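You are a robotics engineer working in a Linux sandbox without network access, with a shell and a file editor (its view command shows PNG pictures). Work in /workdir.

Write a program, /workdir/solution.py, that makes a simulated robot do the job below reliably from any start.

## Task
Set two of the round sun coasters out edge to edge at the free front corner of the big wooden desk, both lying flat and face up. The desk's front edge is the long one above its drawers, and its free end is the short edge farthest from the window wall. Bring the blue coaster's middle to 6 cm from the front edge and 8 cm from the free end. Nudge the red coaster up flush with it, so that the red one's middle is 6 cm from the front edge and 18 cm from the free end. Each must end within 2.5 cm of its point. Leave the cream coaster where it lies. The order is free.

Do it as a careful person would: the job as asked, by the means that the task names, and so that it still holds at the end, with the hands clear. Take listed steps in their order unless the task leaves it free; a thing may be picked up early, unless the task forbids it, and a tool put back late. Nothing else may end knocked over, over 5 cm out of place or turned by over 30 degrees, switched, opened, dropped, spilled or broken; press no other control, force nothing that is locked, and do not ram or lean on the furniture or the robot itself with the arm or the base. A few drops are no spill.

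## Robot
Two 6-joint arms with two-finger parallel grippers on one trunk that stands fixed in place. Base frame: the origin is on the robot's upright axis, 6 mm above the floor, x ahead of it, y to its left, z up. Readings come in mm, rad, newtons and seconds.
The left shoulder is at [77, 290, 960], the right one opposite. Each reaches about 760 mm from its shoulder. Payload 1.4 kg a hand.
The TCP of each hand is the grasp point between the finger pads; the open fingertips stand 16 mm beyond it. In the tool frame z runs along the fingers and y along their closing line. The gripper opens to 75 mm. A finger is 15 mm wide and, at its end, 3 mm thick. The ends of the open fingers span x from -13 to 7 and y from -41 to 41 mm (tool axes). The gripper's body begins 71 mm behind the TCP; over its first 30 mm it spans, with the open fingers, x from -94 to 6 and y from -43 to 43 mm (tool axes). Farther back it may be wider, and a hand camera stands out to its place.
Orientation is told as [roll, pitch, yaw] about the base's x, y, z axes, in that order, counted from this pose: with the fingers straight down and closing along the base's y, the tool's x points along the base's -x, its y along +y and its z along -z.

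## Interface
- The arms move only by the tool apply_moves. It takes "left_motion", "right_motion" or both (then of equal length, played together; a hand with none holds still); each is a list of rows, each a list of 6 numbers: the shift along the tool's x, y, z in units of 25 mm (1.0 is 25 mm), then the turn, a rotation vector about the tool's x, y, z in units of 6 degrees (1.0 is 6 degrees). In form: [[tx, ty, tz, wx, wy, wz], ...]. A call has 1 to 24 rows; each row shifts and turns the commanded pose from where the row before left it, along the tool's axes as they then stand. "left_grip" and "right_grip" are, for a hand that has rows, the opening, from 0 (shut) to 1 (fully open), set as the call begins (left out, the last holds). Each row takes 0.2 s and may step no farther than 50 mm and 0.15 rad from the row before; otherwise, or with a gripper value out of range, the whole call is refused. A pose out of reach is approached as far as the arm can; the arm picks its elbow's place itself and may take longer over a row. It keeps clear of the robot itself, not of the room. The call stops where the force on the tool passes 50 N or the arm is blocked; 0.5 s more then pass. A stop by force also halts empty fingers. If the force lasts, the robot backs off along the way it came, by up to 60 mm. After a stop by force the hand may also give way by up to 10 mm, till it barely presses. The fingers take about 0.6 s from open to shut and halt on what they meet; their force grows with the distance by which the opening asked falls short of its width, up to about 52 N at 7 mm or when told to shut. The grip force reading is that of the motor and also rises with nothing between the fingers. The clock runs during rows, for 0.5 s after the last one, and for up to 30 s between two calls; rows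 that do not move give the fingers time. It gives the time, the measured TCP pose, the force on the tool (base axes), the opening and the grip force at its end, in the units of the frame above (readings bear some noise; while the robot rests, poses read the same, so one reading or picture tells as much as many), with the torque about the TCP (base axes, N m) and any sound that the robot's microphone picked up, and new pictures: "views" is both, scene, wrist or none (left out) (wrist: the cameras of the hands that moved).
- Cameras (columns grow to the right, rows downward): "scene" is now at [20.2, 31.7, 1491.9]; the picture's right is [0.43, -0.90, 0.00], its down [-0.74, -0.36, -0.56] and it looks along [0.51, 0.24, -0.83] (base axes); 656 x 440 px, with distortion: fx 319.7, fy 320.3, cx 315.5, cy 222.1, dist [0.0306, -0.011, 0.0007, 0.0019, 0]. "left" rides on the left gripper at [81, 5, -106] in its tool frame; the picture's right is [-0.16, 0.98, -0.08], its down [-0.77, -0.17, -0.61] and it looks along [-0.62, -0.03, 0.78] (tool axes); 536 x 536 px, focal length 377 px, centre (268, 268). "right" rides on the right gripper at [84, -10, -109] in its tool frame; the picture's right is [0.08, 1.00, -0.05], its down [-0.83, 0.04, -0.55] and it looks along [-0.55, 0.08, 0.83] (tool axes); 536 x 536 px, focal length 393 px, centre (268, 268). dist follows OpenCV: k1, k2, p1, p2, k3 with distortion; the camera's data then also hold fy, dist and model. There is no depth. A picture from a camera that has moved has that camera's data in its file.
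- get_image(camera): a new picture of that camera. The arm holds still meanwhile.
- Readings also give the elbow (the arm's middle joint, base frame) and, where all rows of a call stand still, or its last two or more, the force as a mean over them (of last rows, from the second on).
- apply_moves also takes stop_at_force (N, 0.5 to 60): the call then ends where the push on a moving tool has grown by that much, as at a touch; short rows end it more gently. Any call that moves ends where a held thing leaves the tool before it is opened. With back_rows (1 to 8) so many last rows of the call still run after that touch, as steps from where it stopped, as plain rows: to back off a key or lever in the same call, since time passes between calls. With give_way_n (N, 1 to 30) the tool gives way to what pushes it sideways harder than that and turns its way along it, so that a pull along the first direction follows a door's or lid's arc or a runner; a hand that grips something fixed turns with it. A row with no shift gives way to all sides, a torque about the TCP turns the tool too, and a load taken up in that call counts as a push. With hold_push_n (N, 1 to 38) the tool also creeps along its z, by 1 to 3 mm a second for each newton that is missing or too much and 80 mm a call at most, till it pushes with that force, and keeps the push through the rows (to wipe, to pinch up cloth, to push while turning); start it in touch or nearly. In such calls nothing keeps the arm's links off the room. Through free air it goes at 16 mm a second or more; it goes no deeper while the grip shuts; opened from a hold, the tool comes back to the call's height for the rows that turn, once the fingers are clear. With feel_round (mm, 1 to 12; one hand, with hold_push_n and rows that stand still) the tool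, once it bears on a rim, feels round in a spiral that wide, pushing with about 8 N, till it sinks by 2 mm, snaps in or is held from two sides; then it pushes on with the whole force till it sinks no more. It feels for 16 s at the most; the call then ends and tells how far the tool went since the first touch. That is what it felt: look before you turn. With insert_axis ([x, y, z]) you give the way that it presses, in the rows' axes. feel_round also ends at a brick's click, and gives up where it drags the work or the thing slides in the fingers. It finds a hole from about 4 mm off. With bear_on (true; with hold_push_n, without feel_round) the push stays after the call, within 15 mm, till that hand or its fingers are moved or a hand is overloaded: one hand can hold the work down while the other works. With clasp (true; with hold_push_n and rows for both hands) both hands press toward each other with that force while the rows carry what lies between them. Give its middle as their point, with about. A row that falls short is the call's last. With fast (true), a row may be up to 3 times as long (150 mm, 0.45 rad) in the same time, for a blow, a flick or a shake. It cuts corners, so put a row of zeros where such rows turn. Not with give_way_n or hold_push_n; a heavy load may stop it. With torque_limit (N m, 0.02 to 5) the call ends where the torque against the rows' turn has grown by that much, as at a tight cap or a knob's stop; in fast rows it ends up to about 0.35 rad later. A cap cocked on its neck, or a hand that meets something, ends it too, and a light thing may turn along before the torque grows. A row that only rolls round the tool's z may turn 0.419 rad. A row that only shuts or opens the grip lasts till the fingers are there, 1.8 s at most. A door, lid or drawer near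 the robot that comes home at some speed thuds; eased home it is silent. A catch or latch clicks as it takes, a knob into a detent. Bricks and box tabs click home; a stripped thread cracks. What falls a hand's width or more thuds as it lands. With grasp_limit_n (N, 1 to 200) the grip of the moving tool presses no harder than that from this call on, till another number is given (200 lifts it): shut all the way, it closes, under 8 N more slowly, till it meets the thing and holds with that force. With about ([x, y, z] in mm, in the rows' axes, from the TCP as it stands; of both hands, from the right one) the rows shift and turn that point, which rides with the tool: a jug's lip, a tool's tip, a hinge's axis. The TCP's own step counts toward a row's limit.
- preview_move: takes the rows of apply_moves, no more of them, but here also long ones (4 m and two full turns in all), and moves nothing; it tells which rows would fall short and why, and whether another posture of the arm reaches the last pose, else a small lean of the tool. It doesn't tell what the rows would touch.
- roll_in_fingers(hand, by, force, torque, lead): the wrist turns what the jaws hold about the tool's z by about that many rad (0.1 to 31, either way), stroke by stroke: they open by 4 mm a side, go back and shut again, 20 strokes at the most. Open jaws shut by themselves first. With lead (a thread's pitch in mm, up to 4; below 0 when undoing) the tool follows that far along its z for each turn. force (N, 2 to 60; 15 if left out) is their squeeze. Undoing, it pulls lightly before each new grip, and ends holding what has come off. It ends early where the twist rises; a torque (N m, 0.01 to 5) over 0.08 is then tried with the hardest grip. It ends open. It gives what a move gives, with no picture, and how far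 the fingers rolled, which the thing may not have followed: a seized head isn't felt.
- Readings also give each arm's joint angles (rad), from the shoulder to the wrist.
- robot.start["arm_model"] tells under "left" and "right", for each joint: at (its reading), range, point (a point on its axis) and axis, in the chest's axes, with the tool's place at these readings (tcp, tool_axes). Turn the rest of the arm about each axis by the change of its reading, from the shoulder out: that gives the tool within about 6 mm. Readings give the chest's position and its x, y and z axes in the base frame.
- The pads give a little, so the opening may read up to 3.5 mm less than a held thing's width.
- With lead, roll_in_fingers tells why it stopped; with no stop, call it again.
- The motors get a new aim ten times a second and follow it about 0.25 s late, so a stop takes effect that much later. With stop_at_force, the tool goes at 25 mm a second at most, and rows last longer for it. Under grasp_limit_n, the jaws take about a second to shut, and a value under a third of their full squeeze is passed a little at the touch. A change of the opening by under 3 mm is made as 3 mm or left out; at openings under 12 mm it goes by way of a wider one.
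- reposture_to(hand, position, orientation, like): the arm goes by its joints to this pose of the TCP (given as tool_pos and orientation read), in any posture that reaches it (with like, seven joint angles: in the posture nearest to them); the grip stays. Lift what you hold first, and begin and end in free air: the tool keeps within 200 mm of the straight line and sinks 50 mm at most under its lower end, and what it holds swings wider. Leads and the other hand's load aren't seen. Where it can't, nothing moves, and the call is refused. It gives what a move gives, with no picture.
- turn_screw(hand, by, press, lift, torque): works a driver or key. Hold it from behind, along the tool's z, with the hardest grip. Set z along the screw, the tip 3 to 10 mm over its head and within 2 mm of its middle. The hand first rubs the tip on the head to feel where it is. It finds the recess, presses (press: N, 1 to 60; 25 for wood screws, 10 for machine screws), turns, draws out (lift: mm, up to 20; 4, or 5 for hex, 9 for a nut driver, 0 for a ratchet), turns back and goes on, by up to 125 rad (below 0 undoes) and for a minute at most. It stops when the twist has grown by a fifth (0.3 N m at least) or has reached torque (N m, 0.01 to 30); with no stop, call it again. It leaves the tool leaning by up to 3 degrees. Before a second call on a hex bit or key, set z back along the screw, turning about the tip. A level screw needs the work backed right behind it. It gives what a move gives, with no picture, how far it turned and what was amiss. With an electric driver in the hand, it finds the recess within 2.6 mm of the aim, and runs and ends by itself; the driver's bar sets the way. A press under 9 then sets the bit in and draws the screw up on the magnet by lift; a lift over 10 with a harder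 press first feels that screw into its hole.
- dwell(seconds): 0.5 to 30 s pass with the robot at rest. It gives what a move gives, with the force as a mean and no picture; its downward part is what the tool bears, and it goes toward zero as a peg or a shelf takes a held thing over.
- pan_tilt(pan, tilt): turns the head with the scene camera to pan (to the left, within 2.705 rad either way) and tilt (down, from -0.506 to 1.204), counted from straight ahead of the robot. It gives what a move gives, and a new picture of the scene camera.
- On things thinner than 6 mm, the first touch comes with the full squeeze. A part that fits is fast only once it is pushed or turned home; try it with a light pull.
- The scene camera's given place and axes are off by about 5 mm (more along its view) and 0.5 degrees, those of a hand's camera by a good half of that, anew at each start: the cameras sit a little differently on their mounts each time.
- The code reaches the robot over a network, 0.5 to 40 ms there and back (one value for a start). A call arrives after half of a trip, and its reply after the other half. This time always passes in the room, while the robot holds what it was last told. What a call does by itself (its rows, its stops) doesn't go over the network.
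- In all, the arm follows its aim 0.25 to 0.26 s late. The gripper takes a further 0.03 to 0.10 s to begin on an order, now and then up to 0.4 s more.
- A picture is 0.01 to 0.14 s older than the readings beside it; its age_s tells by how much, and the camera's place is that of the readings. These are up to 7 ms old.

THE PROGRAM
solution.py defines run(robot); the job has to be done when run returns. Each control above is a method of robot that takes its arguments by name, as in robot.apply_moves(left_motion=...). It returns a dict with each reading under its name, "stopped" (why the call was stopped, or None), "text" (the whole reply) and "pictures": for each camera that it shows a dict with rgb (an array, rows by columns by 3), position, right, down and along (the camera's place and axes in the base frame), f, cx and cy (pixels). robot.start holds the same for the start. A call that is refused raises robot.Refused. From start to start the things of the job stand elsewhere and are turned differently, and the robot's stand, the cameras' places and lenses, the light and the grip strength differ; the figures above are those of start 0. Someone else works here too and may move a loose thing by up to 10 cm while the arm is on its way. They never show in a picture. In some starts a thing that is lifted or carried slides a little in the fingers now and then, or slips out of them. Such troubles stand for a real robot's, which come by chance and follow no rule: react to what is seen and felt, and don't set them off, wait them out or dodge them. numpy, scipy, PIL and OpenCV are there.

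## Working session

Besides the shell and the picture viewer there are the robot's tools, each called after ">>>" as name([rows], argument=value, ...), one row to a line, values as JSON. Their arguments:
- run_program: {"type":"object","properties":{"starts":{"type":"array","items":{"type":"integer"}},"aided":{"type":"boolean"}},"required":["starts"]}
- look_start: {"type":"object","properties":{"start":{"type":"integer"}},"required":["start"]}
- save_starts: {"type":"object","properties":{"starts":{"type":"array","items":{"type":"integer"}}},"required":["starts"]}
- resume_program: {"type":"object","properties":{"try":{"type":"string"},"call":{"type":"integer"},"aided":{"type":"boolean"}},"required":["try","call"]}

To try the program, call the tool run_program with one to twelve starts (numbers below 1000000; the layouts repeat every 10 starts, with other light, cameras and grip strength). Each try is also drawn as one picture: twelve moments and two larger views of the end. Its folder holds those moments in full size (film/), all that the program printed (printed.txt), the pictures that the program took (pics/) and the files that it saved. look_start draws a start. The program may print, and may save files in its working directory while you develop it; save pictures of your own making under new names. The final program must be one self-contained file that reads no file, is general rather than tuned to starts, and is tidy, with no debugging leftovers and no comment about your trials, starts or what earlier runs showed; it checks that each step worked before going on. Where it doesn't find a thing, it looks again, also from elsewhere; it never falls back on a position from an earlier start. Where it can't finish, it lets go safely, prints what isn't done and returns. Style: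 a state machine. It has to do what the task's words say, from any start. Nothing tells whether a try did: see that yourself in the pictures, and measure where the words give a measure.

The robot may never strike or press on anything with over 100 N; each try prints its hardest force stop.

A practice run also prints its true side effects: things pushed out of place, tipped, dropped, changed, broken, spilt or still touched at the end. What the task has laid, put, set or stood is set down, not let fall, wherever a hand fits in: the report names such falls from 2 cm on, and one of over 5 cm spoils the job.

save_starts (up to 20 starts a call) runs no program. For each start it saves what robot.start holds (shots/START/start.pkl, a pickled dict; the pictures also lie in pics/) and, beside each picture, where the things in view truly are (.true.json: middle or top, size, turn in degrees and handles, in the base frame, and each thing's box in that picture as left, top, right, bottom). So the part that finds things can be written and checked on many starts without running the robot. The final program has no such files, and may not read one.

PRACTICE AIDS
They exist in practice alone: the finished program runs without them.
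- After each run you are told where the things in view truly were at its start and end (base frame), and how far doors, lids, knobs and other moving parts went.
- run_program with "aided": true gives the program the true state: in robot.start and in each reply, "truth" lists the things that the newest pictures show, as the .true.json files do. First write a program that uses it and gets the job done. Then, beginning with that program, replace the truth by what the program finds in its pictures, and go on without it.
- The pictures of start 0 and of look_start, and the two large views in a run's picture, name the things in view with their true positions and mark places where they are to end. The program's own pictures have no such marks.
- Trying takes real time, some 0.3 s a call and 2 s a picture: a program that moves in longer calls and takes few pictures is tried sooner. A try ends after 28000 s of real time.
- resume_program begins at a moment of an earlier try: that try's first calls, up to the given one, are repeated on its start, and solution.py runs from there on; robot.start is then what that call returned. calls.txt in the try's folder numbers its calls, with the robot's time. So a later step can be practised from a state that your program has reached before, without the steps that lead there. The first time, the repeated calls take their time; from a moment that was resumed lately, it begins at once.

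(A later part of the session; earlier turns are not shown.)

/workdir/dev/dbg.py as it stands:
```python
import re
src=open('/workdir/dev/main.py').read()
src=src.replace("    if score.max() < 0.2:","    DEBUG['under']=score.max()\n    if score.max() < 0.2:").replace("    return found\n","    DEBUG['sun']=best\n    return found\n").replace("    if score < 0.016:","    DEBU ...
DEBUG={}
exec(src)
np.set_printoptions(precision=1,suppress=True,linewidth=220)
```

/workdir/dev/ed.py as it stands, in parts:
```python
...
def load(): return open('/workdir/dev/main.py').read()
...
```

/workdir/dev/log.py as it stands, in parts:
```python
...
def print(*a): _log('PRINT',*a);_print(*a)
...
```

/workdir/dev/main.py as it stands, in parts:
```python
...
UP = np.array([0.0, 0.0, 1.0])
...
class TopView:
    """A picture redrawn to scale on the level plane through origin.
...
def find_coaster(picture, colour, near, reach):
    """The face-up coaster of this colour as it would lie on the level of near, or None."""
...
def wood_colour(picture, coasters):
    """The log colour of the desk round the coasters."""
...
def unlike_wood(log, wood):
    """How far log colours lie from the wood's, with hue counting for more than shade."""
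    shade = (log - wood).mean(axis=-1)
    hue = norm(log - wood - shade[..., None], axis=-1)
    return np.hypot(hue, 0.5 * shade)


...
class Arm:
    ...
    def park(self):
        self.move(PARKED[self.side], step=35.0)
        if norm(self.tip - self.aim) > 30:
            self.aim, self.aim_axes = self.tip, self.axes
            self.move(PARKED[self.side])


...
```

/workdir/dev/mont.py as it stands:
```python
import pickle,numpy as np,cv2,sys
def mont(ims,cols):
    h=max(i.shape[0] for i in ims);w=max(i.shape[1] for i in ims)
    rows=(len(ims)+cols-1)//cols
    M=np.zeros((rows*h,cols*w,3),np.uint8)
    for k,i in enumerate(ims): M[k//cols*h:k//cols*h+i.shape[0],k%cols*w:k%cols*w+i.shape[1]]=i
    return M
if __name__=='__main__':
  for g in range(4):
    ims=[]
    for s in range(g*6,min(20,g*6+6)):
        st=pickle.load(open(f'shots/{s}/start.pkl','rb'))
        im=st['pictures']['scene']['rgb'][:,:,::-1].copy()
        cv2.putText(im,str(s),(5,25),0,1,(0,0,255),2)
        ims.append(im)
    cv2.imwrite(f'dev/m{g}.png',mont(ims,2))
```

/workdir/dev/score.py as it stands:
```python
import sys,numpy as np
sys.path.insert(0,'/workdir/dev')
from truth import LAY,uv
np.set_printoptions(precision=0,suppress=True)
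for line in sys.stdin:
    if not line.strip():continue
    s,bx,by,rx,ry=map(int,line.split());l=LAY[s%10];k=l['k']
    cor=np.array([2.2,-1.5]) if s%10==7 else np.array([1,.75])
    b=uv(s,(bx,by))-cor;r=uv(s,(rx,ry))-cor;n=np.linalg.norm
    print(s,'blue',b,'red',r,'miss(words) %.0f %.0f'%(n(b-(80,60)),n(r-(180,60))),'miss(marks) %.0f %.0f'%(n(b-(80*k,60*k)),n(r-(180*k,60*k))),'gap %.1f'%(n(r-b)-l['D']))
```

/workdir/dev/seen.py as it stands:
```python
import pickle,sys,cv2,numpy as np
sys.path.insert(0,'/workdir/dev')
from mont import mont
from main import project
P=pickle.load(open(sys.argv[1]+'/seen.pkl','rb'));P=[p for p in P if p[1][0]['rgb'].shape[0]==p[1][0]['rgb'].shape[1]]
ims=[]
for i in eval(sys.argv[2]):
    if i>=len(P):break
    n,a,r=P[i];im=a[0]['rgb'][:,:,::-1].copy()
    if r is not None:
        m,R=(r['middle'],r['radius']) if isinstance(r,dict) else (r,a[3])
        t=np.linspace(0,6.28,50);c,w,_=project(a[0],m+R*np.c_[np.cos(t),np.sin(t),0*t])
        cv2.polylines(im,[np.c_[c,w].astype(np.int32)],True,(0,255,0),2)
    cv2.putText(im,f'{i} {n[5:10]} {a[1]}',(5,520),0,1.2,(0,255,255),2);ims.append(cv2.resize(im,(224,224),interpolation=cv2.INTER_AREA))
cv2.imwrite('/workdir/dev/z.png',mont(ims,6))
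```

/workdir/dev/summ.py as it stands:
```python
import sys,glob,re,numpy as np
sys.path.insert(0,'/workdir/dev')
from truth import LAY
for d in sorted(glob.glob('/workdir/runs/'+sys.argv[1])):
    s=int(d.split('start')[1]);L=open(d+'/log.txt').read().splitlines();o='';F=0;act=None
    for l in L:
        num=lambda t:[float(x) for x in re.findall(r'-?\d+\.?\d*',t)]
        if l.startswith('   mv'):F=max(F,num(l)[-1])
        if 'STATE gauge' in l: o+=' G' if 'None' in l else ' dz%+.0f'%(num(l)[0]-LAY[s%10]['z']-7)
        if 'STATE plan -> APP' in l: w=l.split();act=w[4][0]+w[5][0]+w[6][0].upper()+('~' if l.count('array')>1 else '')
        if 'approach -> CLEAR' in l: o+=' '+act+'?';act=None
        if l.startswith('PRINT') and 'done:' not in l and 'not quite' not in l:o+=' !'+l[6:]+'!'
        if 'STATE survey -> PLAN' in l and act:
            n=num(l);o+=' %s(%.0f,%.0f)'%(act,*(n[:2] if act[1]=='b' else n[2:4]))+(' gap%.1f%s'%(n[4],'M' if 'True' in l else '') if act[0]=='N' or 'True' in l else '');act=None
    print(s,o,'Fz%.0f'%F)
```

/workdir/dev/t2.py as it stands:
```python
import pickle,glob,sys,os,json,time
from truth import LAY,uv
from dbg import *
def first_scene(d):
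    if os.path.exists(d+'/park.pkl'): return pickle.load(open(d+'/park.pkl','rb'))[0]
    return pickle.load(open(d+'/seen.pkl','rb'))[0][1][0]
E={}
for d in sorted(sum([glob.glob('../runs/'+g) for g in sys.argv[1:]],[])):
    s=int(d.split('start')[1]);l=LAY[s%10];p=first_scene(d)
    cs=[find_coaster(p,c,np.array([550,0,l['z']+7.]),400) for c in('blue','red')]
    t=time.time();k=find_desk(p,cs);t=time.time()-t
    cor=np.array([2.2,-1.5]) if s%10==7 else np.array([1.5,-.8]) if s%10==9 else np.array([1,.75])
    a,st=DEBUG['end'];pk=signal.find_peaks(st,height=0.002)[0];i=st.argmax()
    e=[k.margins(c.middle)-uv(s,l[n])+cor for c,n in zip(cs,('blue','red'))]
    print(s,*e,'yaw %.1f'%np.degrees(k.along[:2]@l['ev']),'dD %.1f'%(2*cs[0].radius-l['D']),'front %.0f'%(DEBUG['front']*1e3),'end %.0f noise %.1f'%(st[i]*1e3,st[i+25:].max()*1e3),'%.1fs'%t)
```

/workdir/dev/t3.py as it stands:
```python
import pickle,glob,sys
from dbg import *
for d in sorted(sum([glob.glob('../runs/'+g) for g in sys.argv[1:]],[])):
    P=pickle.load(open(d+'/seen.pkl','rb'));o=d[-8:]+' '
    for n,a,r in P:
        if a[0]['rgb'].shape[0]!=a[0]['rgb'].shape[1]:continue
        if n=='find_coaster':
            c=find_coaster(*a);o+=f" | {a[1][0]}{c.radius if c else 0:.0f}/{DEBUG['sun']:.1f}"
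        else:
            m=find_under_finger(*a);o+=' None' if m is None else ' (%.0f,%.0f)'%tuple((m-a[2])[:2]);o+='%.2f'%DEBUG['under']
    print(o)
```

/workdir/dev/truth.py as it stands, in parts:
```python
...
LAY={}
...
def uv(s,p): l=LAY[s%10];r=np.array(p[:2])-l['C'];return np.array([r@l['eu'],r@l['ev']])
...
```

>>> run_program(starts=[1040,1141,1242,1343,1444,1545,1646,1747,1848,1949,2057,2159])

```text
start 1040: the program ran to its end; ended at 145 s after 143 calls; force stops 0; side effects: none; picture: runs/011_start1040/film.png
truly, at the start (base frame, mm): coaster middle [530.0, -17.0, 782.0], turned -34.0 degrees; desk top top [1195.0, 212.0, 779.0], turned -135.0 degrees; coaster middle [619.0, 127.0, 782.0], turned 118.0 degrees; blunt pencil middle [559.0, -206.0, 783.0], turned -119.0 degrees; blunt pencil middle [620.0, -245.0, 783.0], turned -148.0 degrees; old backup disc middle [646.0, -339.0, 780.0], turned -135.0 degrees
truly, at the end (base frame, mm): coaster middle [399.0, -88.0, 782.0], turned -36.0 degrees; desk top top [1195.0, 212.0, 779.0], turned -135.0 degrees; coaster middle [465.0, -12.0, 782.0], turned 98.0 degrees
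truly, parts that move: top right desk drawer slides from 0 (shut) to 307 (open) mm: 0 at the start, 0 to 0 on the way, 0 at the end; middle right desk drawer slides from 0 (shut) to 307 (open) mm: 0 at the start, 0 to 0 on the way, 0 at the end
done: the blue coaster lies 59 mm from the front edge and 81 mm from the free end
done: the red coaster lies 52 mm from the front edge and 180 mm from the free end
done: they lie edge to edge

start 1141: the program ran to its end; ended at 113 s after 109 calls; force stops 0; side effects: none; picture: runs/011_start1141/film.png
truly, at the start (base frame, mm): coaster middle [414.0, -57.0, 736.0], turned -144.0 degrees; desk top top [1084.0, 153.0, 733.0], turned -137.0 degrees; coaster middle [538.0, 74.0, 736.0], turned -146.0 degrees; blunt pencil middle [509.0, -177.0, 736.0], turned -102.0 degrees; coaster middle [647.0, 8.0, 736.0], turned -137.0 degrees; blunt pencil middle [539.0, -254.0, 736.0], turned -126.0 degrees; top right desk drawer middle [498.0, -71.0, 575.0], slid to 0.0 (shut 0.0, open 284.0); old backup disc middle [556.0, -337.0, 734.0], turned -137.0 degrees; expired member card middle [624.0, -235.0, 733.0], turned -132.0 degrees; letter middle [707.0, -99.0, 734.0], turned -135.0 degrees
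truly, at the end (base frame, mm): coaster middle [340.0, -96.0, 736.0], turned -145.0 degrees; desk top top [1084.0, 153.0, 733.0], turned -137.0 degrees; coaster middle [410.0, -33.0, 736.0], turned -164.0 degrees
truly, parts that move: top right desk drawer slides from 0 (shut) to 284 (open) mm: 0 at the start, 0 to 0 on the way, 0 at the end; middle right desk drawer slides from 0 (shut) to 284 (open) mm: 0 at the start, 0 to 0 on the way, 0 at the end
done: the blue coaster lies 58 mm from the front edge and 81 mm from the free end
done: the red coaster lies 60 mm from the front edge and 176 mm from the free end
done: they lie edge to edge

start 1242: the program ran to its end; ended at 158 s after 158 calls; force stops 0; side effects: none; picture: runs/011_start1242/film.png
truly, at the start (base frame, mm): coaster middle [473.0, 93.0, 799.0], turned 56.0 degrees; desk top top [1121.0, 360.0, 795.0], turned -131.0 degrees; coaster middle [581.0, 232.0, 799.0], turned -29.0 degrees; blunt pencil middle [561.0, -37.0, 799.0], turned -130.0 degrees; blunt pencil middle [585.0, -121.0, 799.0], turned -137.0 degrees; coaster middle [669.0, 151.0, 799.0], turned -131.0 degrees; top right desk drawer middle [519.0, 48.0, 625.0], slid to 0.0 (shut 0.0, open 307.0)
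truly, at the end (base frame, mm): coaster middle [354.0, 4.0, 799.0], turned 37.0 degrees; desk top top [1121.0, 360.0, 795.0], turned -131.0 degrees; coaster middle [412.0, 82.0, 799.0], turned -53.0 degrees
truly, parts that move: top right desk drawer slides from 0 (shut) to 307 (open) mm: 0 at the start, 0 to 0 on the way, 0 at the end; middle right desk drawer slides from 0 (shut) to 307 (open) mm: 0 at the start, 0 to 0 on the way, 0 at the end
the red coaster is not quite where the head saw it; looking again
done: the blue coaster lies 61 mm from the front edge and 79 mm from the free end
done: the red coaster lies 54 mm from the front edge and 175 mm from the free end
done: they lie edge to edge

start 1343: the program ran to its end; ended at 138 s after 138 calls; force stops 0; side effects: none; picture: runs/011_start1343/film.png
truly, at the start (base frame, mm): coaster middle [474.0, 6.0, 770.0], turned 40.0 degrees; desk top top [1155.0, 209.0, 766.0], turned -137.0 degrees; coaster middle [640.0, 196.0, 770.0], turned 126.0 degrees; blunt pencil middle [565.0, -169.0, 770.0], turned -138.0 degrees; blunt pencil middle [580.0, -185.0, 770.0], turned -137.0 degrees; old backup disc middle [604.0, -304.0, 767.0], turned -137.0 degrees; expired member card middle [675.0, -197.0, 767.0], turned -132.0 degrees; top right desk drawer middle [543.0, -26.0, 601.0], slid to 0.0 (shut 0.0, open 297.0)
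truly, at the end (base frame, mm): coaster middle [382.0, -47.0, 770.0], turned 28.0 degrees; desk top top [1155.0, 209.0, 766.0], turned -137.0 degrees; coaster middle [450.0, 24.0, 770.0], turned 101.0 degrees
truly, parts that move: top right desk drawer slides from 0 (shut) to 297 (open) mm: 0 at the start, 0 to 0 on the way, 0 at the end; middle right desk drawer slides from 0 (shut) to 297 (open) mm: 0 at the start, 0 to 0 on the way, 0 at the end
done: the blue coaster lies 61 mm from the front edge and 82 mm from the free end
done: the red coaster lies 55 mm from the front edge and 180 mm from the free end
done: they lie edge to edge

start 1444: the program ran to its end; ended at 117 s after 118 calls; force stops 0; side effects: none; picture: runs/011_start1444/film.png
truly, at the start (base frame, mm): coaster middle [458.0, -1.0, 779.0], turned -44.0 degrees; desk top top [1109.0, 338.0, 775.0], turned -130.0 degrees; coaster middle [561.0, 207.0, 779.0], turned 67.0 degrees; blunt pencil middle [572.0, -139.0, 779.0], turned -130.0 degrees; blunt pencil middle [577.0, -73.0, 779.0], turned -134.0 degrees; old backup disc middle [611.0, -258.0, 776.0], turned -130.0 degrees; expired member card middle [670.0, -139.0, 776.0], turned -125.0 degrees; coaster middle [661.0, 123.0, 779.0], turned -130.0 degrees
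truly, at the end (base frame, mm): coaster middle [342.0, -31.0, 779.0], turned -39.0 degrees; desk top top [1109.0, 338.0, 775.0], turned -130.0 degrees; coaster middle [403.0, 47.0, 779.0], turned 42.0 degrees
truly, parts that move: top right desk drawer slides from 0 (shut) to 306 (open) mm: 0 at the start, 0 to 0 on the way, 0 at the end; middle right desk drawer slides from 0 (shut) to 306 (open) mm: 0 at the start, 0 to 0 on the way, 0 at the end
done: the blue coaster lies 60 mm from the front edge and 81 mm from the free end
done: the red coaster lies 57 mm from the front edge and 178 mm from the free end
done: they lie edge to edge

start 1545: the program ran to its end; ended at 147 s after 156 calls; force stops 0; side effects: none; picture: runs/011_start1545/film.png
truly, at the start (base frame, mm): coaster middle [464.0, 50.0, 788.0], turned -133.0 degrees; desk top top [1119.0, 274.0, 784.0], turned -133.0 degrees; coaster middle [523.0, 180.0, 788.0], turned -20.0 degrees; blunt pencil middle [495.0, -172.0, 788.0], turned -92.0 degrees; blunt pencil middle [578.0, -190.0, 788.0], turned -125.0 degrees; coaster middle [660.0, 80.0, 788.0], turned -133.0 degrees; old backup disc middle [593.0, -300.0, 785.0], turned -133.0 degrees; top right desk drawer middle [507.0, -18.0, 613.0], slid to 0.0 (shut 0.0, open 307.0); expired member card middle [679.0, -170.0, 785.0], turned -138.0 degrees
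truly, at the end (base frame, mm): coaster middle [329.0, -58.0, 788.0], turned -146.0 degrees; desk top top [1119.0, 274.0, 784.0], turned -133.0 degrees; coaster middle [395.0, 14.0, 788.0], turned -40.0 degrees
truly, parts that move: top right desk drawer slides from 0 (shut) to 307 (open) mm: 0 at the start, 0 to 0 on the way, 0 at the end; middle right desk drawer slides from 0 (shut) to 307 (open) mm: 0 at the start, 0 to 0 on the way, 0 at the end
the fingertips slipped on the blue coaster
the fingertips slipped on the red coaster
done: the blue coaster lies 56 mm from the front edge and 80 mm from the free end
done: the red coaster lies 57 mm from the front edge and 179 mm from the free end
done: they lie edge to edge

start 1646: the program ran to its end; ended at 140 s after 139 calls; force stops 0; side effects: none; picture: runs/011_start1646/film.png
truly, at the start (base frame, mm): coaster middle [483.0, 37.0, 783.0], turned 143.0 degrees; desk top top [1162.0, 268.0, 780.0], turned -133.0 degrees; coaster middle [587.0, 183.0, 783.0], turned 116.0 degrees; blunt pencil middle [555.0, -160.0, 784.0], turned -156.0 degrees; blunt pencil middle [601.0, -209.0, 784.0], turned -143.0 degrees; coaster middle [702.0, 81.0, 783.0], turned -133.0 degrees
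truly, at the end (base frame, mm): coaster middle [374.0, -53.0, 783.0], turned 127.0 degrees; desk top top [1162.0, 268.0, 780.0], turned -133.0 degrees; coaster middle [440.0, 23.0, 783.0], turned 92.0 degrees
truly, parts that move: top right desk drawer slides from 0 (shut) to 306 (open) mm: 0 at the start, 0 to 0 on the way, 0 at the end; middle right desk drawer slides from 0 (shut) to 306 (open) mm: 0 at the start, 0 to 0 on the way, 0 at the end
done: the blue coaster lies 57 mm from the front edge and 81 mm from the free end
done: the red coaster lies 53 mm from the front edge and 180 mm from the free end
done: they lie edge to edge

start 1747: the program ran to its end; ended at 110 s after 106 calls; force stops 0; side effects: none; picture: runs/011_start1747/film.png
truly, at the start (base frame, mm): coaster middle [609.0, -81.0, 796.0], turned -104.0 degrees; desk top top [979.0, 567.0, 792.0], turned -93.0 degrees; coaster middle [596.0, 178.0, 796.0], turned -162.0 degrees
truly, at the end (base frame, mm): coaster middle [576.0, -194.0, 796.0], turned -115.0 degrees; desk top top [979.0, 567.0, 792.0], turned -93.0 degrees; coaster middle [585.0, -94.0, 796.0], turned 173.0 degrees
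truly, parts that move: top right desk drawer slides from 0 (shut) to 308 (open) mm: 0 at the start, 0 to 0 on the way, 0 at the end; middle right desk drawer slides from 0 (shut) to 308 (open) mm: 0 at the start, 0 to 0 on the way, 0 at the end
done: the blue coaster lies 59 mm from the front edge and 77 mm from the free end
done: the red coaster lies 62 mm from the front edge and 182 mm from the free end
done: they lie edge to edge

start 1848: the program ran to its end; ended at 115 s after 113 calls; force stops 0; side effects: none; picture: runs/011_start1848/film.png
truly, at the start (base frame, mm): coaster middle [484.0, 7.0, 754.0], turned -143.0 degrees; desk top top [1132.0, 209.0, 750.0], turned -137.0 degrees; coaster middle [573.0, 124.0, 754.0], turned -143.0 degrees; blunt pencil middle [508.0, -118.0, 754.0], turned -175.0 degrees; blunt pencil middle [567.0, -177.0, 754.0], turned -137.0 degrees; old backup disc middle [590.0, -293.0, 751.0], turned -137.0 degrees; expired member card middle [660.0, -188.0, 751.0], turned -132.0 degrees; coaster middle [683.0, 61.0, 754.0], turned -137.0 degrees
truly, at the end (base frame, mm): coaster middle [371.0, -44.0, 754.0], turned -158.0 degrees; desk top top [1132.0, 209.0, 750.0], turned -137.0 degrees; coaster middle [441.0, 19.0, 754.0], turned -159.0 degrees
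truly, parts that move: top right desk drawer slides from 0 (shut) to 291 (open) mm: 0 at the start, 0 to 0 on the way, 0 at the end; middle right desk drawer slides from 0 (shut) to 291 (open) mm: 0 at the start, 0 to 0 on the way, 0 at the end
done: the blue coaster lies 61 mm from the front edge and 78 mm from the free end
done: the red coaster lies 62 mm from the front edge and 174 mm from the free end
done: they lie edge to edge

start 1949: the program ran to its end; ended at 112 s after 109 calls; force stops 0; side effects: none; picture: runs/011_start1949/film.png
truly, at the start (base frame, mm): coaster middle [601.0, -36.0, 789.0], turned -16.0 degrees; desk top top [954.0, 592.0, 785.0], turned -96.0 degrees; coaster middle [565.0, 183.0, 789.0], turned 79.0 degrees; coaster middle [699.0, 159.0, 789.0], turned -96.0 degrees
truly, at the end (base frame, mm): coaster middle [512.0, -153.0, 789.0], turned -26.0 degrees; desk top top [954.0, 592.0, 785.0], turned -96.0 degrees; coaster middle [528.0, -53.0, 789.0], turned 56.0 degrees
truly, parts that move: top right desk drawer slides from 0 (shut) to 310 (open) mm: 0 at the start, 0 to 0 on the way, 0 at the end; middle right desk drawer slides from 0 (shut) to 310 (open) mm: 0 at the start, 0 to 0 on the way, 0 at the end
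done: the blue coaster lies 58 mm from the front edge and 78 mm from the free end
done: the red coaster lies 62 mm from the front edge and 184 mm from the free end
done: they lie edge to edge

start 2057: the program ran to its end; ended at 139 s after 139 calls; force stops 0; side effects: none; picture: runs/011_start2057/film.png
truly, at the start (base frame, mm): coaster middle [609.0, -81.0, 796.0], turned -104.0 degrees; desk top top [979.0, 567.0, 792.0], turned -93.0 degrees; coaster middle [596.0, 178.0, 796.0], turned -162.0 degrees
truly, at the end (base frame, mm): coaster middle [577.0, -194.0, 796.0], turned -114.0 degrees; desk top top [979.0, 567.0, 792.0], turned -93.0 degrees; coaster middle [582.0, -94.0, 796.0], turned 177.0 degrees
truly, parts that move: top right desk drawer slides from 0 (shut) to 308 (open) mm: 0 at the start, 0 to 0 on the way, 0 at the end; middle right desk drawer slides from 0 (shut) to 308 (open) mm: 0 at the start, 0 to 0 on the way, 0 at the end
done: the blue coaster lies 60 mm from the front edge and 76 mm from the free end
done: the red coaster lies 58 mm from the front edge and 180 mm from the free end
done: they lie edge to edge

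start 2159: the program ran to its end; ended at 137 s after 139 calls; force stops 0; side effects: none; picture: runs/011_start2159/film.png
truly, at the start (base frame, mm): coaster middle [601.0, -36.0, 789.0], turned -16.0 degrees; desk top top [954.0, 592.0, 785.0], turned -96.0 degrees; coaster middle [565.0, 183.0, 789.0], turned 79.0 degrees
truly, at the end (base frame, mm): coaster middle [517.0, -149.0, 789.0], turned -26.0 degrees; desk top top [954.0, 592.0, 785.0], turned -96.0 degrees; coaster middle [529.0, -48.0, 789.0], turned 57.0 degrees
truly, parts that move: top right desk drawer slides from 0 (shut) to 310 (open) mm: 0 at the start, 0 to 0 on the way, 0 at the end; middle right desk drawer slides from 0 (shut) to 310 (open) mm: 0 at the start, 0 to 0 on the way, 0 at the end
done: the blue coaster lies 58 mm from the front edge and 80 mm from the free end
done: the red coaster lies 60 mm from the front edge and 182 mm from the free end
done: they lie edge to edge
```

```bash
cd /workdir/dev && python score.py <<'E'
1040 399 -88 465 -12
1141 340 -96 410 -33
1242 354 4 412 82
1343 382 -47 450 24
1444 342 -31 403 47
1545 329 -58 395 14
1646 374 -53 440 23
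1747 576 -194 585 -94
1848 371 -44 441 19
1949 512 -153 528 -53
2057 577 -194 582 -94
2159 517 -149 529 -48
E
python summ.py '011*'; python t2.py '009*' '011*'; python t3.py '011*' | sed 's/([-0-9,]*)//g'; grep -n -B16 'slipped' ../runs/011_start1545/log.txt | cut -c1-130; python seen.py ../runs/011_start1545 "range(4,22)"
```

```text
1040 blue [81. 61.] red [182.  53.] miss(words) 1 7 miss(marks) 2 9 gap -2.3
1141 blue [78. 58.] red [172.  60.] miss(words) 3 8 miss(marks) 2 2 gap -0.8
1242 blue [88. 63.] red [185.  56.] miss(words) 8 6 miss(marks) 5 6 gap -3.8
1343 blue [88. 61.] red [186.  55.] miss(words) 8 8 miss(marks) 8 8 gap -1.7
1444 blue [80. 60.] red [179.  57.] miss(words) 0 3 miss(marks) 3 8 gap -1.0
1545 blue [79. 56.] red [176.  56.] miss(words) 4 6 miss(marks) 8 12 gap -1.3
1646 blue [80. 59.] red [181.  54.] miss(words) 1 6 miss(marks) 4 9 gap -2.3
1747 blue [77. 58.] red [177.  61.] miss(words) 4 3 miss(marks) 8 10 gap -1.6
1848 blue [83. 61.] red [177.  62.] miss(words) 3 3 miss(marks) 5 3 gap -2.8
1949 blue [79. 52.] red [180.  58.] miss(words) 8 2 miss(marks) 11 9 gap -2.7
2057 blue [77. 59.] red [177.  58.] miss(words) 3 4 miss(marks) 7 11 gap -1.9
2159 blue [83. 57.] red [185.  58.] miss(words) 5 5 miss(marks) 6 5 gap -2.3
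1040  G dz+13 SbR(87,57) SbR(83,59) SrL(206,56) NrL(180,52) gap-0.0M Fz8
1141  G dz-3 SbR(83,58) SrL(194,62) NrL(176,60) gap1.3M Fz13
1242  G dz+15 SbL(92,60) SbL(83,61) SrL? SrL(207,57) NrL(175,54) gap-2.6M Fz10
1343  G dz-0 SbL(87,62) SbR(84,61) SrL(203,57) NrL(180,55) gap-0.5M Fz9
1444  G dz+6 SbR(83,60) SrL(197,58) NrL(178,57) gap0.2M Fz8
1545  G dz-1 !the fingertips slipped on the blue coaster! SbL(96,66) SbR(83,56) !the fingertips slipped on the red coaster! SrL~(203,61) NrL(179,57) gap-0.2M Fz12
1646  G dz+13 SbL(89,63) SbR(83,57) SrL(206,58) NrL(180,53) gap-0.5M Fz6
1747  G dz-18 SbR(79,59) SrL(188,62) NrL(182,62) gap-0.7M Fz5
1848  G dz-6 SbL(81,61) SrL(191,60) NrL(174,62) gap-0.6M Fz8
1949  G dz-14 SbR(80,58) SrL(193,61) NrL(184,62) gap-0.8M Fz6
2057  G dz-14 SbR(79,60) SrL(193,67) SrR(200,58) NrL(180,58) gap0.4M Fz8
2159  G dz-8 SbR(85,57) SbR(84,59) SrL(200,57) NrL(182,60) gap-0.9M Fz7
12 [-6.7  0.1] [-6.4 -0.3] yaw -0.5 dD -0.9 front 23 end 38 noise 3.2 0.9s
15 [ 1.2 -0.4] [ 0.2 -0. ] yaw -0.6 dD -1.0 front 21 end 54 noise 2.7 0.9s
22 [ 1.3 -1.2] [ 0.6 -0.9] yaw -0.1 dD -1.4 front 24 end 39 noise 3.7 0.9s
30 [3.7 0.4] [4.8 0.6] yaw -0.3 dD -0.4 front 28 end 46 noise 2.9 1.0s
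31 [ 1.4 -2.2] [-0.2 -1.6] yaw -0.5 dD -2.0 front 25 end 43 noise 3.7 1.0s
34 [-0.2 -0.7] [-2.3 -0.3] yaw 0.3 dD -2.7 front 26 end 35 noise 2.8 1.0s
36 [ 3.5 -0.3] [5.8 0.3] yaw 0.2 dD -0.6 front 22 end 45 noise 4.3 1.1s
37 [-2.5  3.2] [0.2 1.3] yaw 0.2 dD 1.0 front 26 end 72 noise 2.0 1.1s
38 [-4.7 -0.7] [-3.1 -0.3] yaw -0.4 dD 0.0 front 24 end 36 noise 3.2 1.1s
39 [-1.8 -0.4] [-3.2 -0.5] yaw -0.3 dD -2.4 front 30 end 80 noise 2.4 1.0s
43 [ 1.3 -0.3] [-0.7  0. ] yaw -0.6 dD -2.7 front 24 end 36 noise 2.4 1.1s
45 [4.2 1.2] [6.3 1. ] yaw 0.2 dD -0.1 front 23 end 42 noise 2.5 1.3s
1040 [ 0.7 -1.6] [ 0.7 -0.5] yaw 0.2 dD -2.0 front 27 end 43 noise 2.5 1.2s
1141 [ 3.4 -1. ] [ 3.4 -0.8] yaw -0.1 dD -1.4 front 30 end 60 noise 3.4 1.1s
1242 [-5.7 -1.1] [-4.1 -0.7] yaw 0.2 dD -0.2 front 20 end 33 noise 3.3 0.9s
1343 [-6.7 -0.2] [-6.6 -0.1] yaw -0.6 dD -1.8 front 24 end 37 noise 2.5 0.9s
1444 [1.8 1.3] [1.9 0.6] yaw -0.0 dD -1.5 front 22 end 43 noise 3.0 0.9s
1545 [3.2 0.5] [4.2 0.6] yaw -0.1 dD -1.0 front 25 end 44 noise 3.5 0.9s
1646 [3.5 0.6] [6.6 1.1] yaw 0.6 dD -0.5 front 23 end 38 noise 4.2 0.9s
1747 [-0.5  1.4] [4.2 0.1] yaw 0.4 dD 1.1 front 29 end 67 noise 2.4 0.9s
1848 [-5.7 -1.1] [-5.  -0.7] yaw -0.1 dD -1.3 front 24 end 33 noise 2.7 0.9s
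1949 [1.2 2.5] [4.2 1.5] yaw -0.1 dD -0.0 front 29 end 52 noise 3.2 0.8s
2057 [-1.5  0.3] [ 0.4 -1.4] yaw -0.1 dD -0.5 front 29 end 96 noise 2.3 0.9s
2159 [-3.8 -2.5] [-5.2 -1.5] yaw 0.1 dD -2.3 front 30 end 81 noise 3.6 0.9s
tart1040  | b52/3.2 | b49/3.3 | b50/3.0 | b49/2.8 | b50/2.9 | b49/2.9 0.74 0.74 0.74 0.75 0.75 0.75 | b50/2.8 | b49/2.8 0.73 0.73 0.73 0.73 | r49/2.7 | r48/2.6 0.73 0.73 0.73 0.74 0.74 0.74 | r51/2.7 | r49/2.7
tart1141  | b56/3.1 | b51/3.1 | b45/3.3 | b47/3.4 | b47/3.5 | b47/3.5 0.77 0.77 0.77 0.76 0.76 | r47/3.0 | r47/3.0 0.79 0.79 0.78 0.78 0.78 | r47/3.0 | r47/3.0
tart1242  | b52/3.4 | b49/3.2 | b49/3.4 | b48/3.4 | b50/3.3 | b49/3.2 0.73 0.71 0.73 0.74 0.74 | b50/3.6 | b49/4.1 0.73 0.73 0.73 0.73 0.73 | r51/3.2 | r49/2.9 | r50/3.0 | r48/3.2 0.71 0.71 0.72 0.73 0.73 0.73 | r50/3.1 | r49/3.0
tart1343  | b54/2.8 | b50/2.9 | b44/2.8 | b48/2.9 | b49/2.8 | b49/3.0 0.76 0.76 0.76 0.76 0.76 | b50/2.5 | b49/2.6 0.77 0.77 0.77 0.78 | r50/3.1 | r48/3.0 0.75 0.75 0.76 0.77 0.77 0.77 0.77 | r49/3.1 | r48/3.1
tart1444  | b51/2.9 | b50/3.1 | b51/3.5 | b49/3.3 | b49/3.4 | b48/3.4 0.72 0.71 0.71 0.73 0.73 | r49/2.6 | r49/2.6 0.56 0.54 0.55 0.55 0.55 0.55 | r50/2.7 | r49/2.7
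tart1545  | b52/3.5 | b51/3.6 | b46/3.7 | b49/3.8 | b49/3.5 | b49/3.5 0.73 0.76 0.85 0.91 0.94 | b49/2.8 | b50/2.8 0.77 0.76 0.76 0.75 0.69 0.60 0.53 0.55 0.58 0.60 | r49/2.9 | r49/2.9 0.75 0.71 0.81 0.88 0.90 0.90 0.96 | r50/2.9 | r49/2.9
tart1646  | b50/3.0 | b49/3.1 | b51/4.0 | b50/3.9 | b51/3.1 | b49/3.1 0.79 0.80 0.80 0.80 0.80 | b50/3.6 | b50/3.5 0.80 0.80 0.80 0.79 | r51/2.6 | r49/2.6 0.80 0.79 0.78 0.80 0.80 0.80 0.80 | r51/2.6 | r49/2.6
tart1747  | r48/2.8 | r50/2.7 | b47/3.2 | b53/3.2 | b53/3.2 | b54/3.3 0.87 0.87 0.88 0.87 0.87 0.87 | r53/2.8 | r54/2.7 0.78 0.78 0.79 0.79 0.78 0.79 0.77 0.78 | r53/3.0 | r53/2.9
tart1848  | b53/3.6 | b51/3.6 | b48/3.7 | b48/3.7 | b48/3.6 | b48/3.7 0.74 0.74 0.74 0.74 0.74 | r48/3.2 | r48/3.2 0.76 0.75 0.75 0.76 0.76 0.76 | r49/3.2 | r48/3.1
tart1949  | r46/3.0 | r49/3.0 | b55/3.4 | b54/3.2 | b53/3.1 | b53/3.3 0.88 0.88 0.88 0.88 0.88 0.89 | r53/3.0 | r54/2.9 0.82 0.82 0.81 0.82 0.83 0.83 0.84 | r56/3.1 | r53/3.1
tart2057  | r49/2.3 | r50/2.8 | b47/3.0 | b52/3.3 | b51/3.1 | b53/3.1 0.77 0.77 0.76 0.76 0.77 | r52/2.7 | r52/2.9 0.72 0.72 0.71 0.71 0.69 0.72 0.71 | r51/2.9 | r52/2.8 0.78 0.79 0.79 0.78 0.80 | r52/3.2 | r57/3.1
tart2159  | r49/2.7 | r49/2.7 | b51/3.2 | b51/3.0 | b51/3.0 | b52/3.0 0.87 0.87 0.86 0.86 0.86 0.86 | b51/2.6 | b51/2.7 0.85 0.85 0.85 0.85 0.85 | r51/2.6 | r51/2.6 0.76 0.76 0.76 0.76 0.75 0.76 | r52/2.8 | r51/2.8
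36-   mv l tip [467.5  46.9 810.2] lag [-1.6 -1.7  4.6] F [-3.2  0.4  1. ]
37-   mv l tip [469.   46.  807.2] lag [ 0.4 -3.6  6.7] F [ 0.7 -1.5  2.1]
38-   mv l tip [467.6  48.3 801.1] lag [ 0.3 -2.7  5.5] F [-0.5 -0.9  1.4]
39-   mv l tip [468.   48.1 796.8] lag [ 1.3 -3.2  6.2] F [ 2.1 -2.3  1.3]
40-   mv l tip [467.8  47.9 791.9] lag [ 1.9 -3.7  6.3] F [-0.6  0.6  3.9]
41-   mv l tip [469.5  47.2 791.8] lag [ 4.3 -4.9 11.2] F [-0.2 -0.8  4. ]
42-   mv l tip [469.5  46.8 791.4] lag [ 5.9 -6.1 15.8] F [-0.3 -0.1  5.9]
43-  see find_under_finger [-2.4  1.4  0. ]
44-   mv l tip [463.5  36.4 791.7] lag [23.1  2.4 20.1] F [4.  0.7 4. ]
45-  see find_under_finger [-1.4  5.4  0. ]
46-   mv l tip [422.3  -7.9 792. ] lag [29.  -4.7 20.5] F [ 4.2 -0.4  2.2]
47-  see find_under_finger [ 5.6 12.4  0. ]
48-   mv l tip [370.6 -46.1 792.6] lag [26.8 -8.9 21. ] F [2.8 2.3 4.1]
49-  see find_under_finger [12.6 16.4  0. ]
50-   mv l tip [328.  -76.2 792.9] lag [ 27.9 -12.   21.3] F [ 2.9 -0.3  3.2]
51-  see find_under_finger [17.6 19.4  0. ]
52:PRINT the fingertips slipped on the blue coaster
--
114-   mv l tip [525.  180.6 791.2] lag [-0.2 -3.4  4.9] F [-2.4  0.8  1.8]
115-   mv l tip [527.4 179.8 791.2] lag [ 1.9 -4.   9.9] F [-1.3  0.4  2.6]
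116-   mv l tip [529.2 179.4 790.7] lag [ 4.6 -4.7 14.4] F [-0.9  0.   3.8]
117-  see find_under_finger [-3.4  0.4  0. ]
118-   mv l tip [540.5 174.4 790.4] lag [ 5.1 -0.3 18.1] F [-8.5  2.9  6.9]
119-  see find_under_finger [-4.4  1.4  0. ]
120-   mv l tip [521.2 131.9 791.3] lag [24.5  2.9 19. ] F [ 5.6 -1.   2. ]
121-  see find_under_finger [-2.4 11.4  0. ]
122-   mv l tip [481.5  84.7 791. ] lag [25.8 -0.5 18.7] F [ 4.3 -0.7  1.9]
123-  see find_under_finger [ 2.6 16.4  0. ]
124-   mv l tip [440.4  38.6 791.7] lag [27.  -3.9 19.4] F [ 5.6 -1.5  2.2]
125-  see find_under_finger [ 5.6 18.4  0. ]
126-   mv l tip [407.    8.2 791.6] lag [28.1 -4.4 19.3] F [1.6 4.2 4.5]
127-  see find_under_finger [ 8.6 18.4  0. ]
128-   mv l tip [399.4   1.5 792.2] lag [29.2 -7.  20. ] F [ 4.9 -3.7  1.8]
129-  see find_under_finger [14.6 23.4  0. ]
130:PRINT the fingertips slipped on the red coaster
```

View /workdir/dev/z.png

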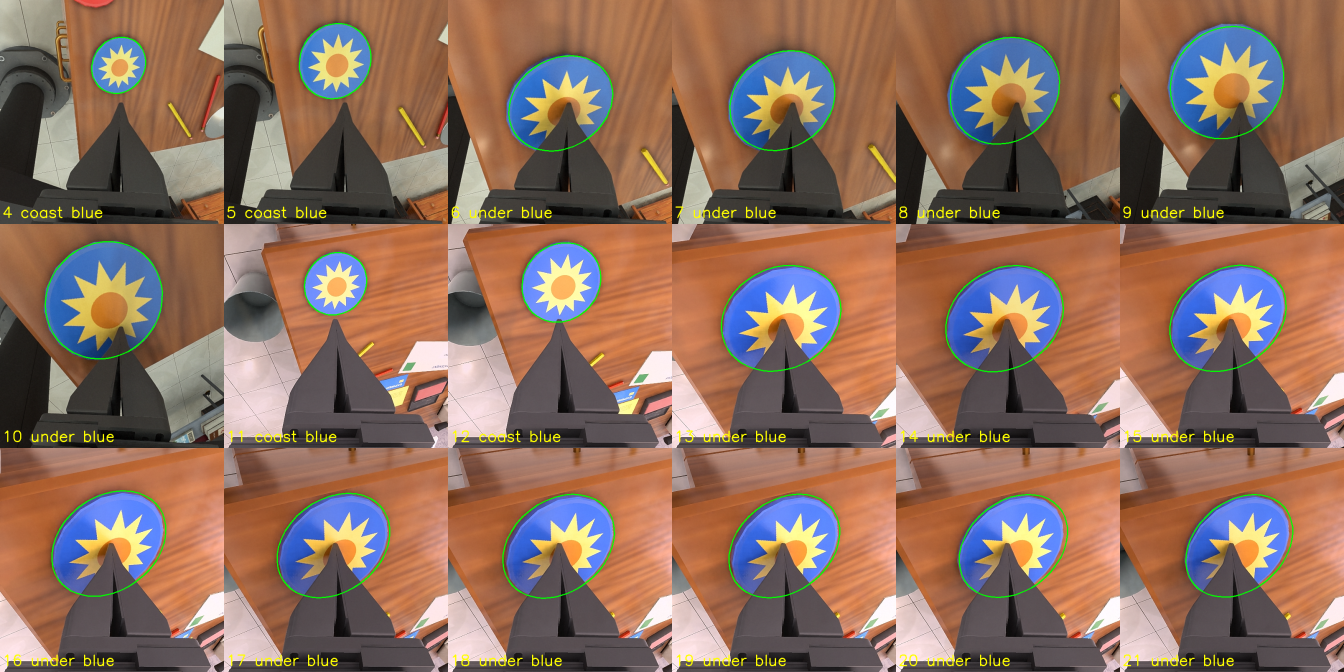

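```bash
cd /workdir/dev && cat > t6.py <<'E'
import pickle,glob,sys,os
from truth import LAY,uv
from dbg import *
from multiprocessing import Pool
def first_scene(d):
    if os.path.exists(d+'/park.pkl'): return pickle.load(open(d+'/park.pkl','rb'))[0]
    return pickle.load(open(d+'/seen.pkl','rb'))[0][1][0]
def one(d):
    s=int(d.split('start')[1]);l=LAY[s%10];p=first_scene(d);sun=[];cs=[]
    for c in('blue','red'): cs.append(find_coaster(p,c,np.array([550,0,l['z']+7.]),400));sun.append(DEBUG['sun'])
    mid=np.mean([c.middle for c in cs],0)-7*UP;wood=wood_colour(p,cs);h0=np.degrees(np.arctan2(l['eu'][1],l['eu'][0]))
    good=0;bad=(0,)
    for h in np.arange(-180,180,.5):
        v=TopView(p,mid,np.radians(h),(100,800),(-360,0),6.)
        st=-ndimage.gaussian_filter(np.minimum(unlike_wood(v.log,wood),.5),(1,1.5),order=(1,0))*v.seen/6
        pr=np.median(st,1)+st.mean(1)
        for b,x in zip(v.b,pr):
            off=uv(s,mid+b*v.axes[1])[1]
            if abs(h-h0)<8 and -70<off<40: good=max(good,x)
            elif x>bad[0]: bad=(x,h-h0,off)
    return '%d sun %.1f %.1f true %.0f false %.0f (%.0f,%.0f)'%(s,*sun,good*1e3,bad[0]*1e3,*bad[1:])
with Pool(4) as P: print('\n'.join(P.map(one,sorted(sum([glob.glob('../runs/'+g) for g in sys.argv[1:]],[])))))
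E
nproc; python t6.py '004*' '007*' '009*' '011*' | paste - -
```

```text
2
0 sun 3.1 3.1 true 25 false 14 (-8,-183)	1 sun 2.6 3.1 true 30 false 13 (-3,-109)
17 sun 2.7 2.7 true 31 false 9 (-7,-74)	19 sun 2.9 2.9 true 31 false 10 (-5,-70)
2 sun 3.2 2.5 true 23 false 13 (-8,-124)	3 sun 3.3 2.7 true 26 false 13 (-3,-113)
4 sun 3.6 3.0 true 29 false 13 (-1,-95)	5 sun 3.5 2.9 true 24 false 13 (-3,-112)
6 sun 3.5 3.3 true 23 false 13 (-9,-150)	7 sun 3.0 2.4 true 33 false 10 (-6,-75)
8 sun 3.1 2.6 true 25 false 15 (-10,-121)	9 sun 2.8 2.5 true 32 false 8 (-5,-75)
22 sun 3.7 2.7 true 24 false 16 (-8,-117)	24 sun 3.7 3.1 true 27 false 14 (-2,-100)
25 sun 3.6 3.1 true 24 false 13 (-2,-115)	26 sun 2.9 2.4 true 24 false 14 (-3,-123)
27 sun 2.5 2.2 true 26 false 10 (-94,88)	28 sun 2.8 2.7 true 21 false 11 (-3,-101)
29 sun 3.3 3.0 true 30 false 9 (-83,94)	33 sun 3.4 2.6 true 19 false 13 (-9,-128)
12 sun 3.6 2.9 true 23 false 17 (-7,-118)	15 sun 3.8 3.0 true 21 false 15 (-9,-141)
22 sun 3.7 2.6 true 24 false 17 (-8,-117)	30 sun 3.3 2.5 true 28 false 14 (-9,-197)
31 sun 2.7 2.4 true 25 false 10 (-2,-118)	34 sun 2.9 2.7 true 26 false 13 (-4,-118)
36 sun 3.2 2.6 true 22 false 14 (-4,-122)	37 sun 2.8 2.3 true 26 false 10 (-6,-71)
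38 sun 2.8 2.4 true 24 false 13 (-1,-102)	39 sun 2.6 3.1 true 30 false 8 (-6,-72)
43 sun 3.5 2.7 true 24 false 14 (-2,-119)	45 sun 3.3 2.9 true 23 false 13 (-2,-101)
1040 sun 3.0 2.5 true 27 false 13 (-9,-198)	1141 sun 3.1 3.1 true 30 false 12 (-3,-126)
1242 sun 3.1 2.6 true 20 false 12 (-8,-117)	1343 sun 3.1 2.6 true 24 false 12 (-7,-172)
1444 sun 3.1 3.0 true 22 false 12 (-3,-108)	1545 sun 3.8 3.5 true 25 false 13 (-3,-124)
1646 sun 3.1 2.3 true 23 false 12 (3,41)	1747 sun 2.6 2.4 true 29 false 10 (-94,97)
1848 sun 3.0 2.5 true 24 false 11 (-2,-112)	1949 sun 2.6 2.3 true 29 false 10 (-7,-70)
2057 sun 2.8 2.6 true 29 false 11 (-6,-73)	2159 sun 2.6 2.3 true 30 false 8 (-7,-75)
```

```bash
cd /workdir/dev && cat > t7.py <<'E'
import pickle,glob,sys,os
from truth import LAY,uv
from dbg import *
from mont import mont
ims=[]
for d in sys.argv[1:]:
    s=int(d.split('start')[1]);l=LAY[s%10];p=pickle.load(open('../runs/'+d+'/seen.pkl','rb'))[0][1][0]
    cs=[find_coaster(p,c,np.array([550,0,l['z']+7.]),400) for c in('blue','red')]
    mid=np.mean([c.middle for c in cs],0)-7*UP;wood=wood_colour(p,cs);h0=np.arctan2(l['eu'][1],l['eu'][0])
    v=TopView(p,mid,h0,(-450,1350),(-400,300),3.)
    a=v.rgb[:,:,::-1].astype(np.uint8).copy();u=cv2.cvtColor((np.minimum(unlike_wood(v.log,wood),.5)*500).astype(np.uint8),cv2.COLOR_GRAY2BGR)
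    for im in(a,u):
        for x in(100,800):cv2.line(im,((x+450)//3,0),((x+450)//3,999),(0,255,0))
    ims+=[a,u]
cv2.imwrite('z.png',mont(ims,2))
E
python t7.py 009_start12 007_start33 011_start1646 011_start1747
```

```text
(no output)
```

View /workdir/dev/z.png

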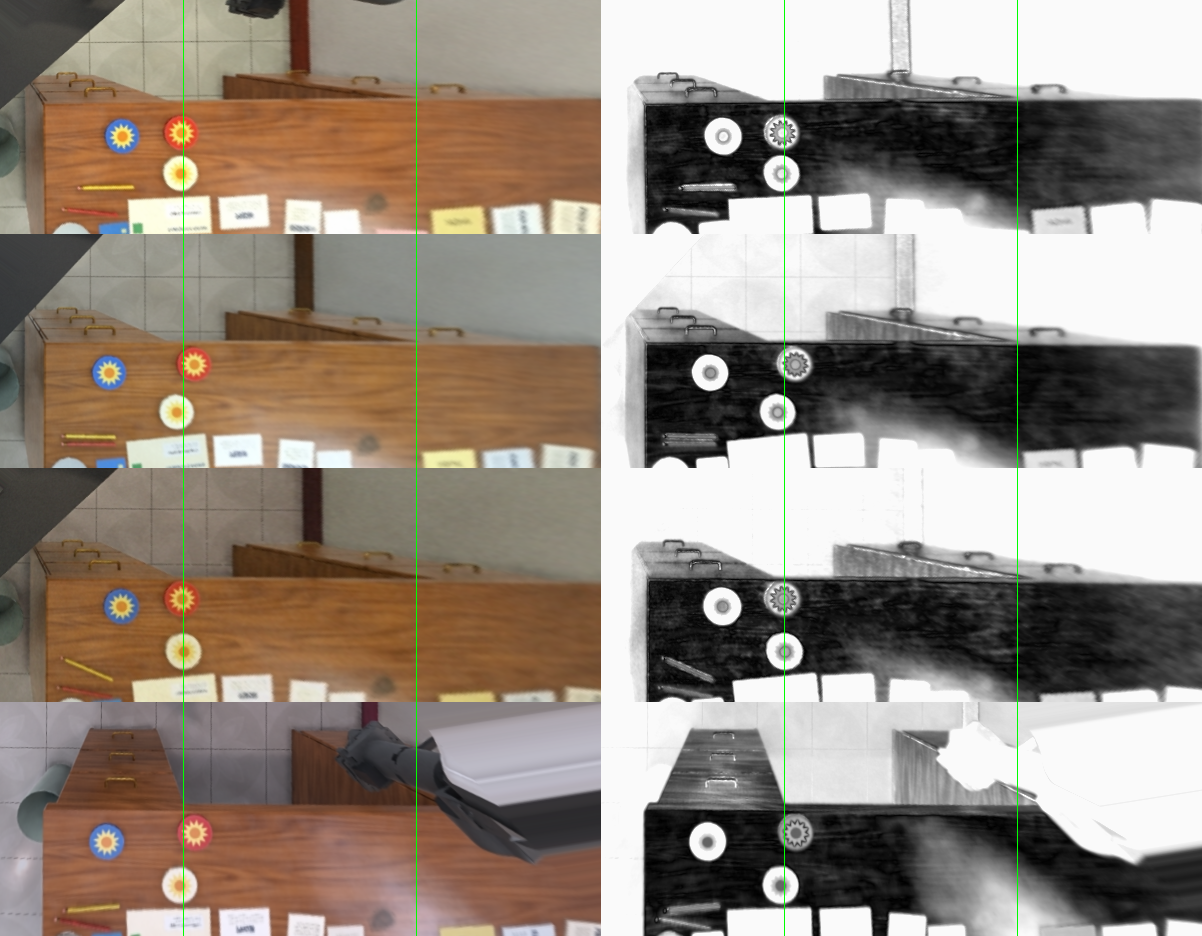

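```bash
cd /workdir/dev && sed -i 's|        st=-ndimage.*|        un=np.minimum(unlike_wood(v.log,wood),.5);ins=1-2*np.max([np.roll(un,-k,0) for k in (3,5,7)],0);st=-ndimage.gaussian_filter(un,(1,1.5),order=(1,0))*ins*v.seen/6|' t6.py && python t6.py '004*' '007*' '009*' '011*' | sed 's/sun ... ...//' | paste - - -
```

```text
0  true 20 false 7 (-12,-157)	1  true 22 false 7 (-8,-42)	17  true 18 false 7 (-7,-74)
19  true 22 false 7 (-5,-70)	2  true 20 false 7 (-8,-100)	3  true 20 false 6 (-10,-123)
4  true 21 false 6 (-9,-117)	5  true 18 false 5 (-9,-122)	6  true 16 false 6 (-11,-137)
7  true 19 false 8 (-6,-75)	8  true 22 false 8 (-10,-121)	9  true 24 false 6 (-5,-75)
22  true 19 false 9 (-8,-99)	24  true 20 false 6 (-9,-115)	25  true 19 false 6 (-9,-131)
26  true 18 false 6 (-10,-138)	27  true 17 false 7 (-7,-71)	28  true 18 false 7 (4,43)
29  true 22 false 5 (5,42)	33  true 14 false 6 (-10,-110)	12  true 19 false 8 (-8,-100)
15  true 17 false 7 (-9,-123)	22  true 19 false 9 (-8,-99)	30  true 22 false 5 (-9,-197)
31  true 19 false 5 (-9,-45)	34  true 20 false 6 (-10,-127)	36  true 17 false 7 (-11,-131)
37  true 16 false 8 (-6,-71)	38  true 21 false 6 (5,42)	39  true 22 false 7 (-6,-72)
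43  true 17 false 6 (-9,-135)	45  true 18 false 6 (-10,-128)	1040  true 22 false 5 (-9,-198)
1141  true 22 false 5 (-8,-41)	1242  true 17 false 6 (-9,-104)	1343  true 17 false 5 (-9,-135)
1444  true 18 false 6 (-10,-122)	1545  true 19 false 6 (-10,-139)	1646  true 17 false 9 (3,41)
1747  true 20 false 7 (-8,-74)	1848  true 20 false 5 (-8,-45)	1949  true 21 false 8 (-7,-70)
2057  true 17 false 8 (-6,-73)	2159  true 22 false 7 (-7,-75)	
```

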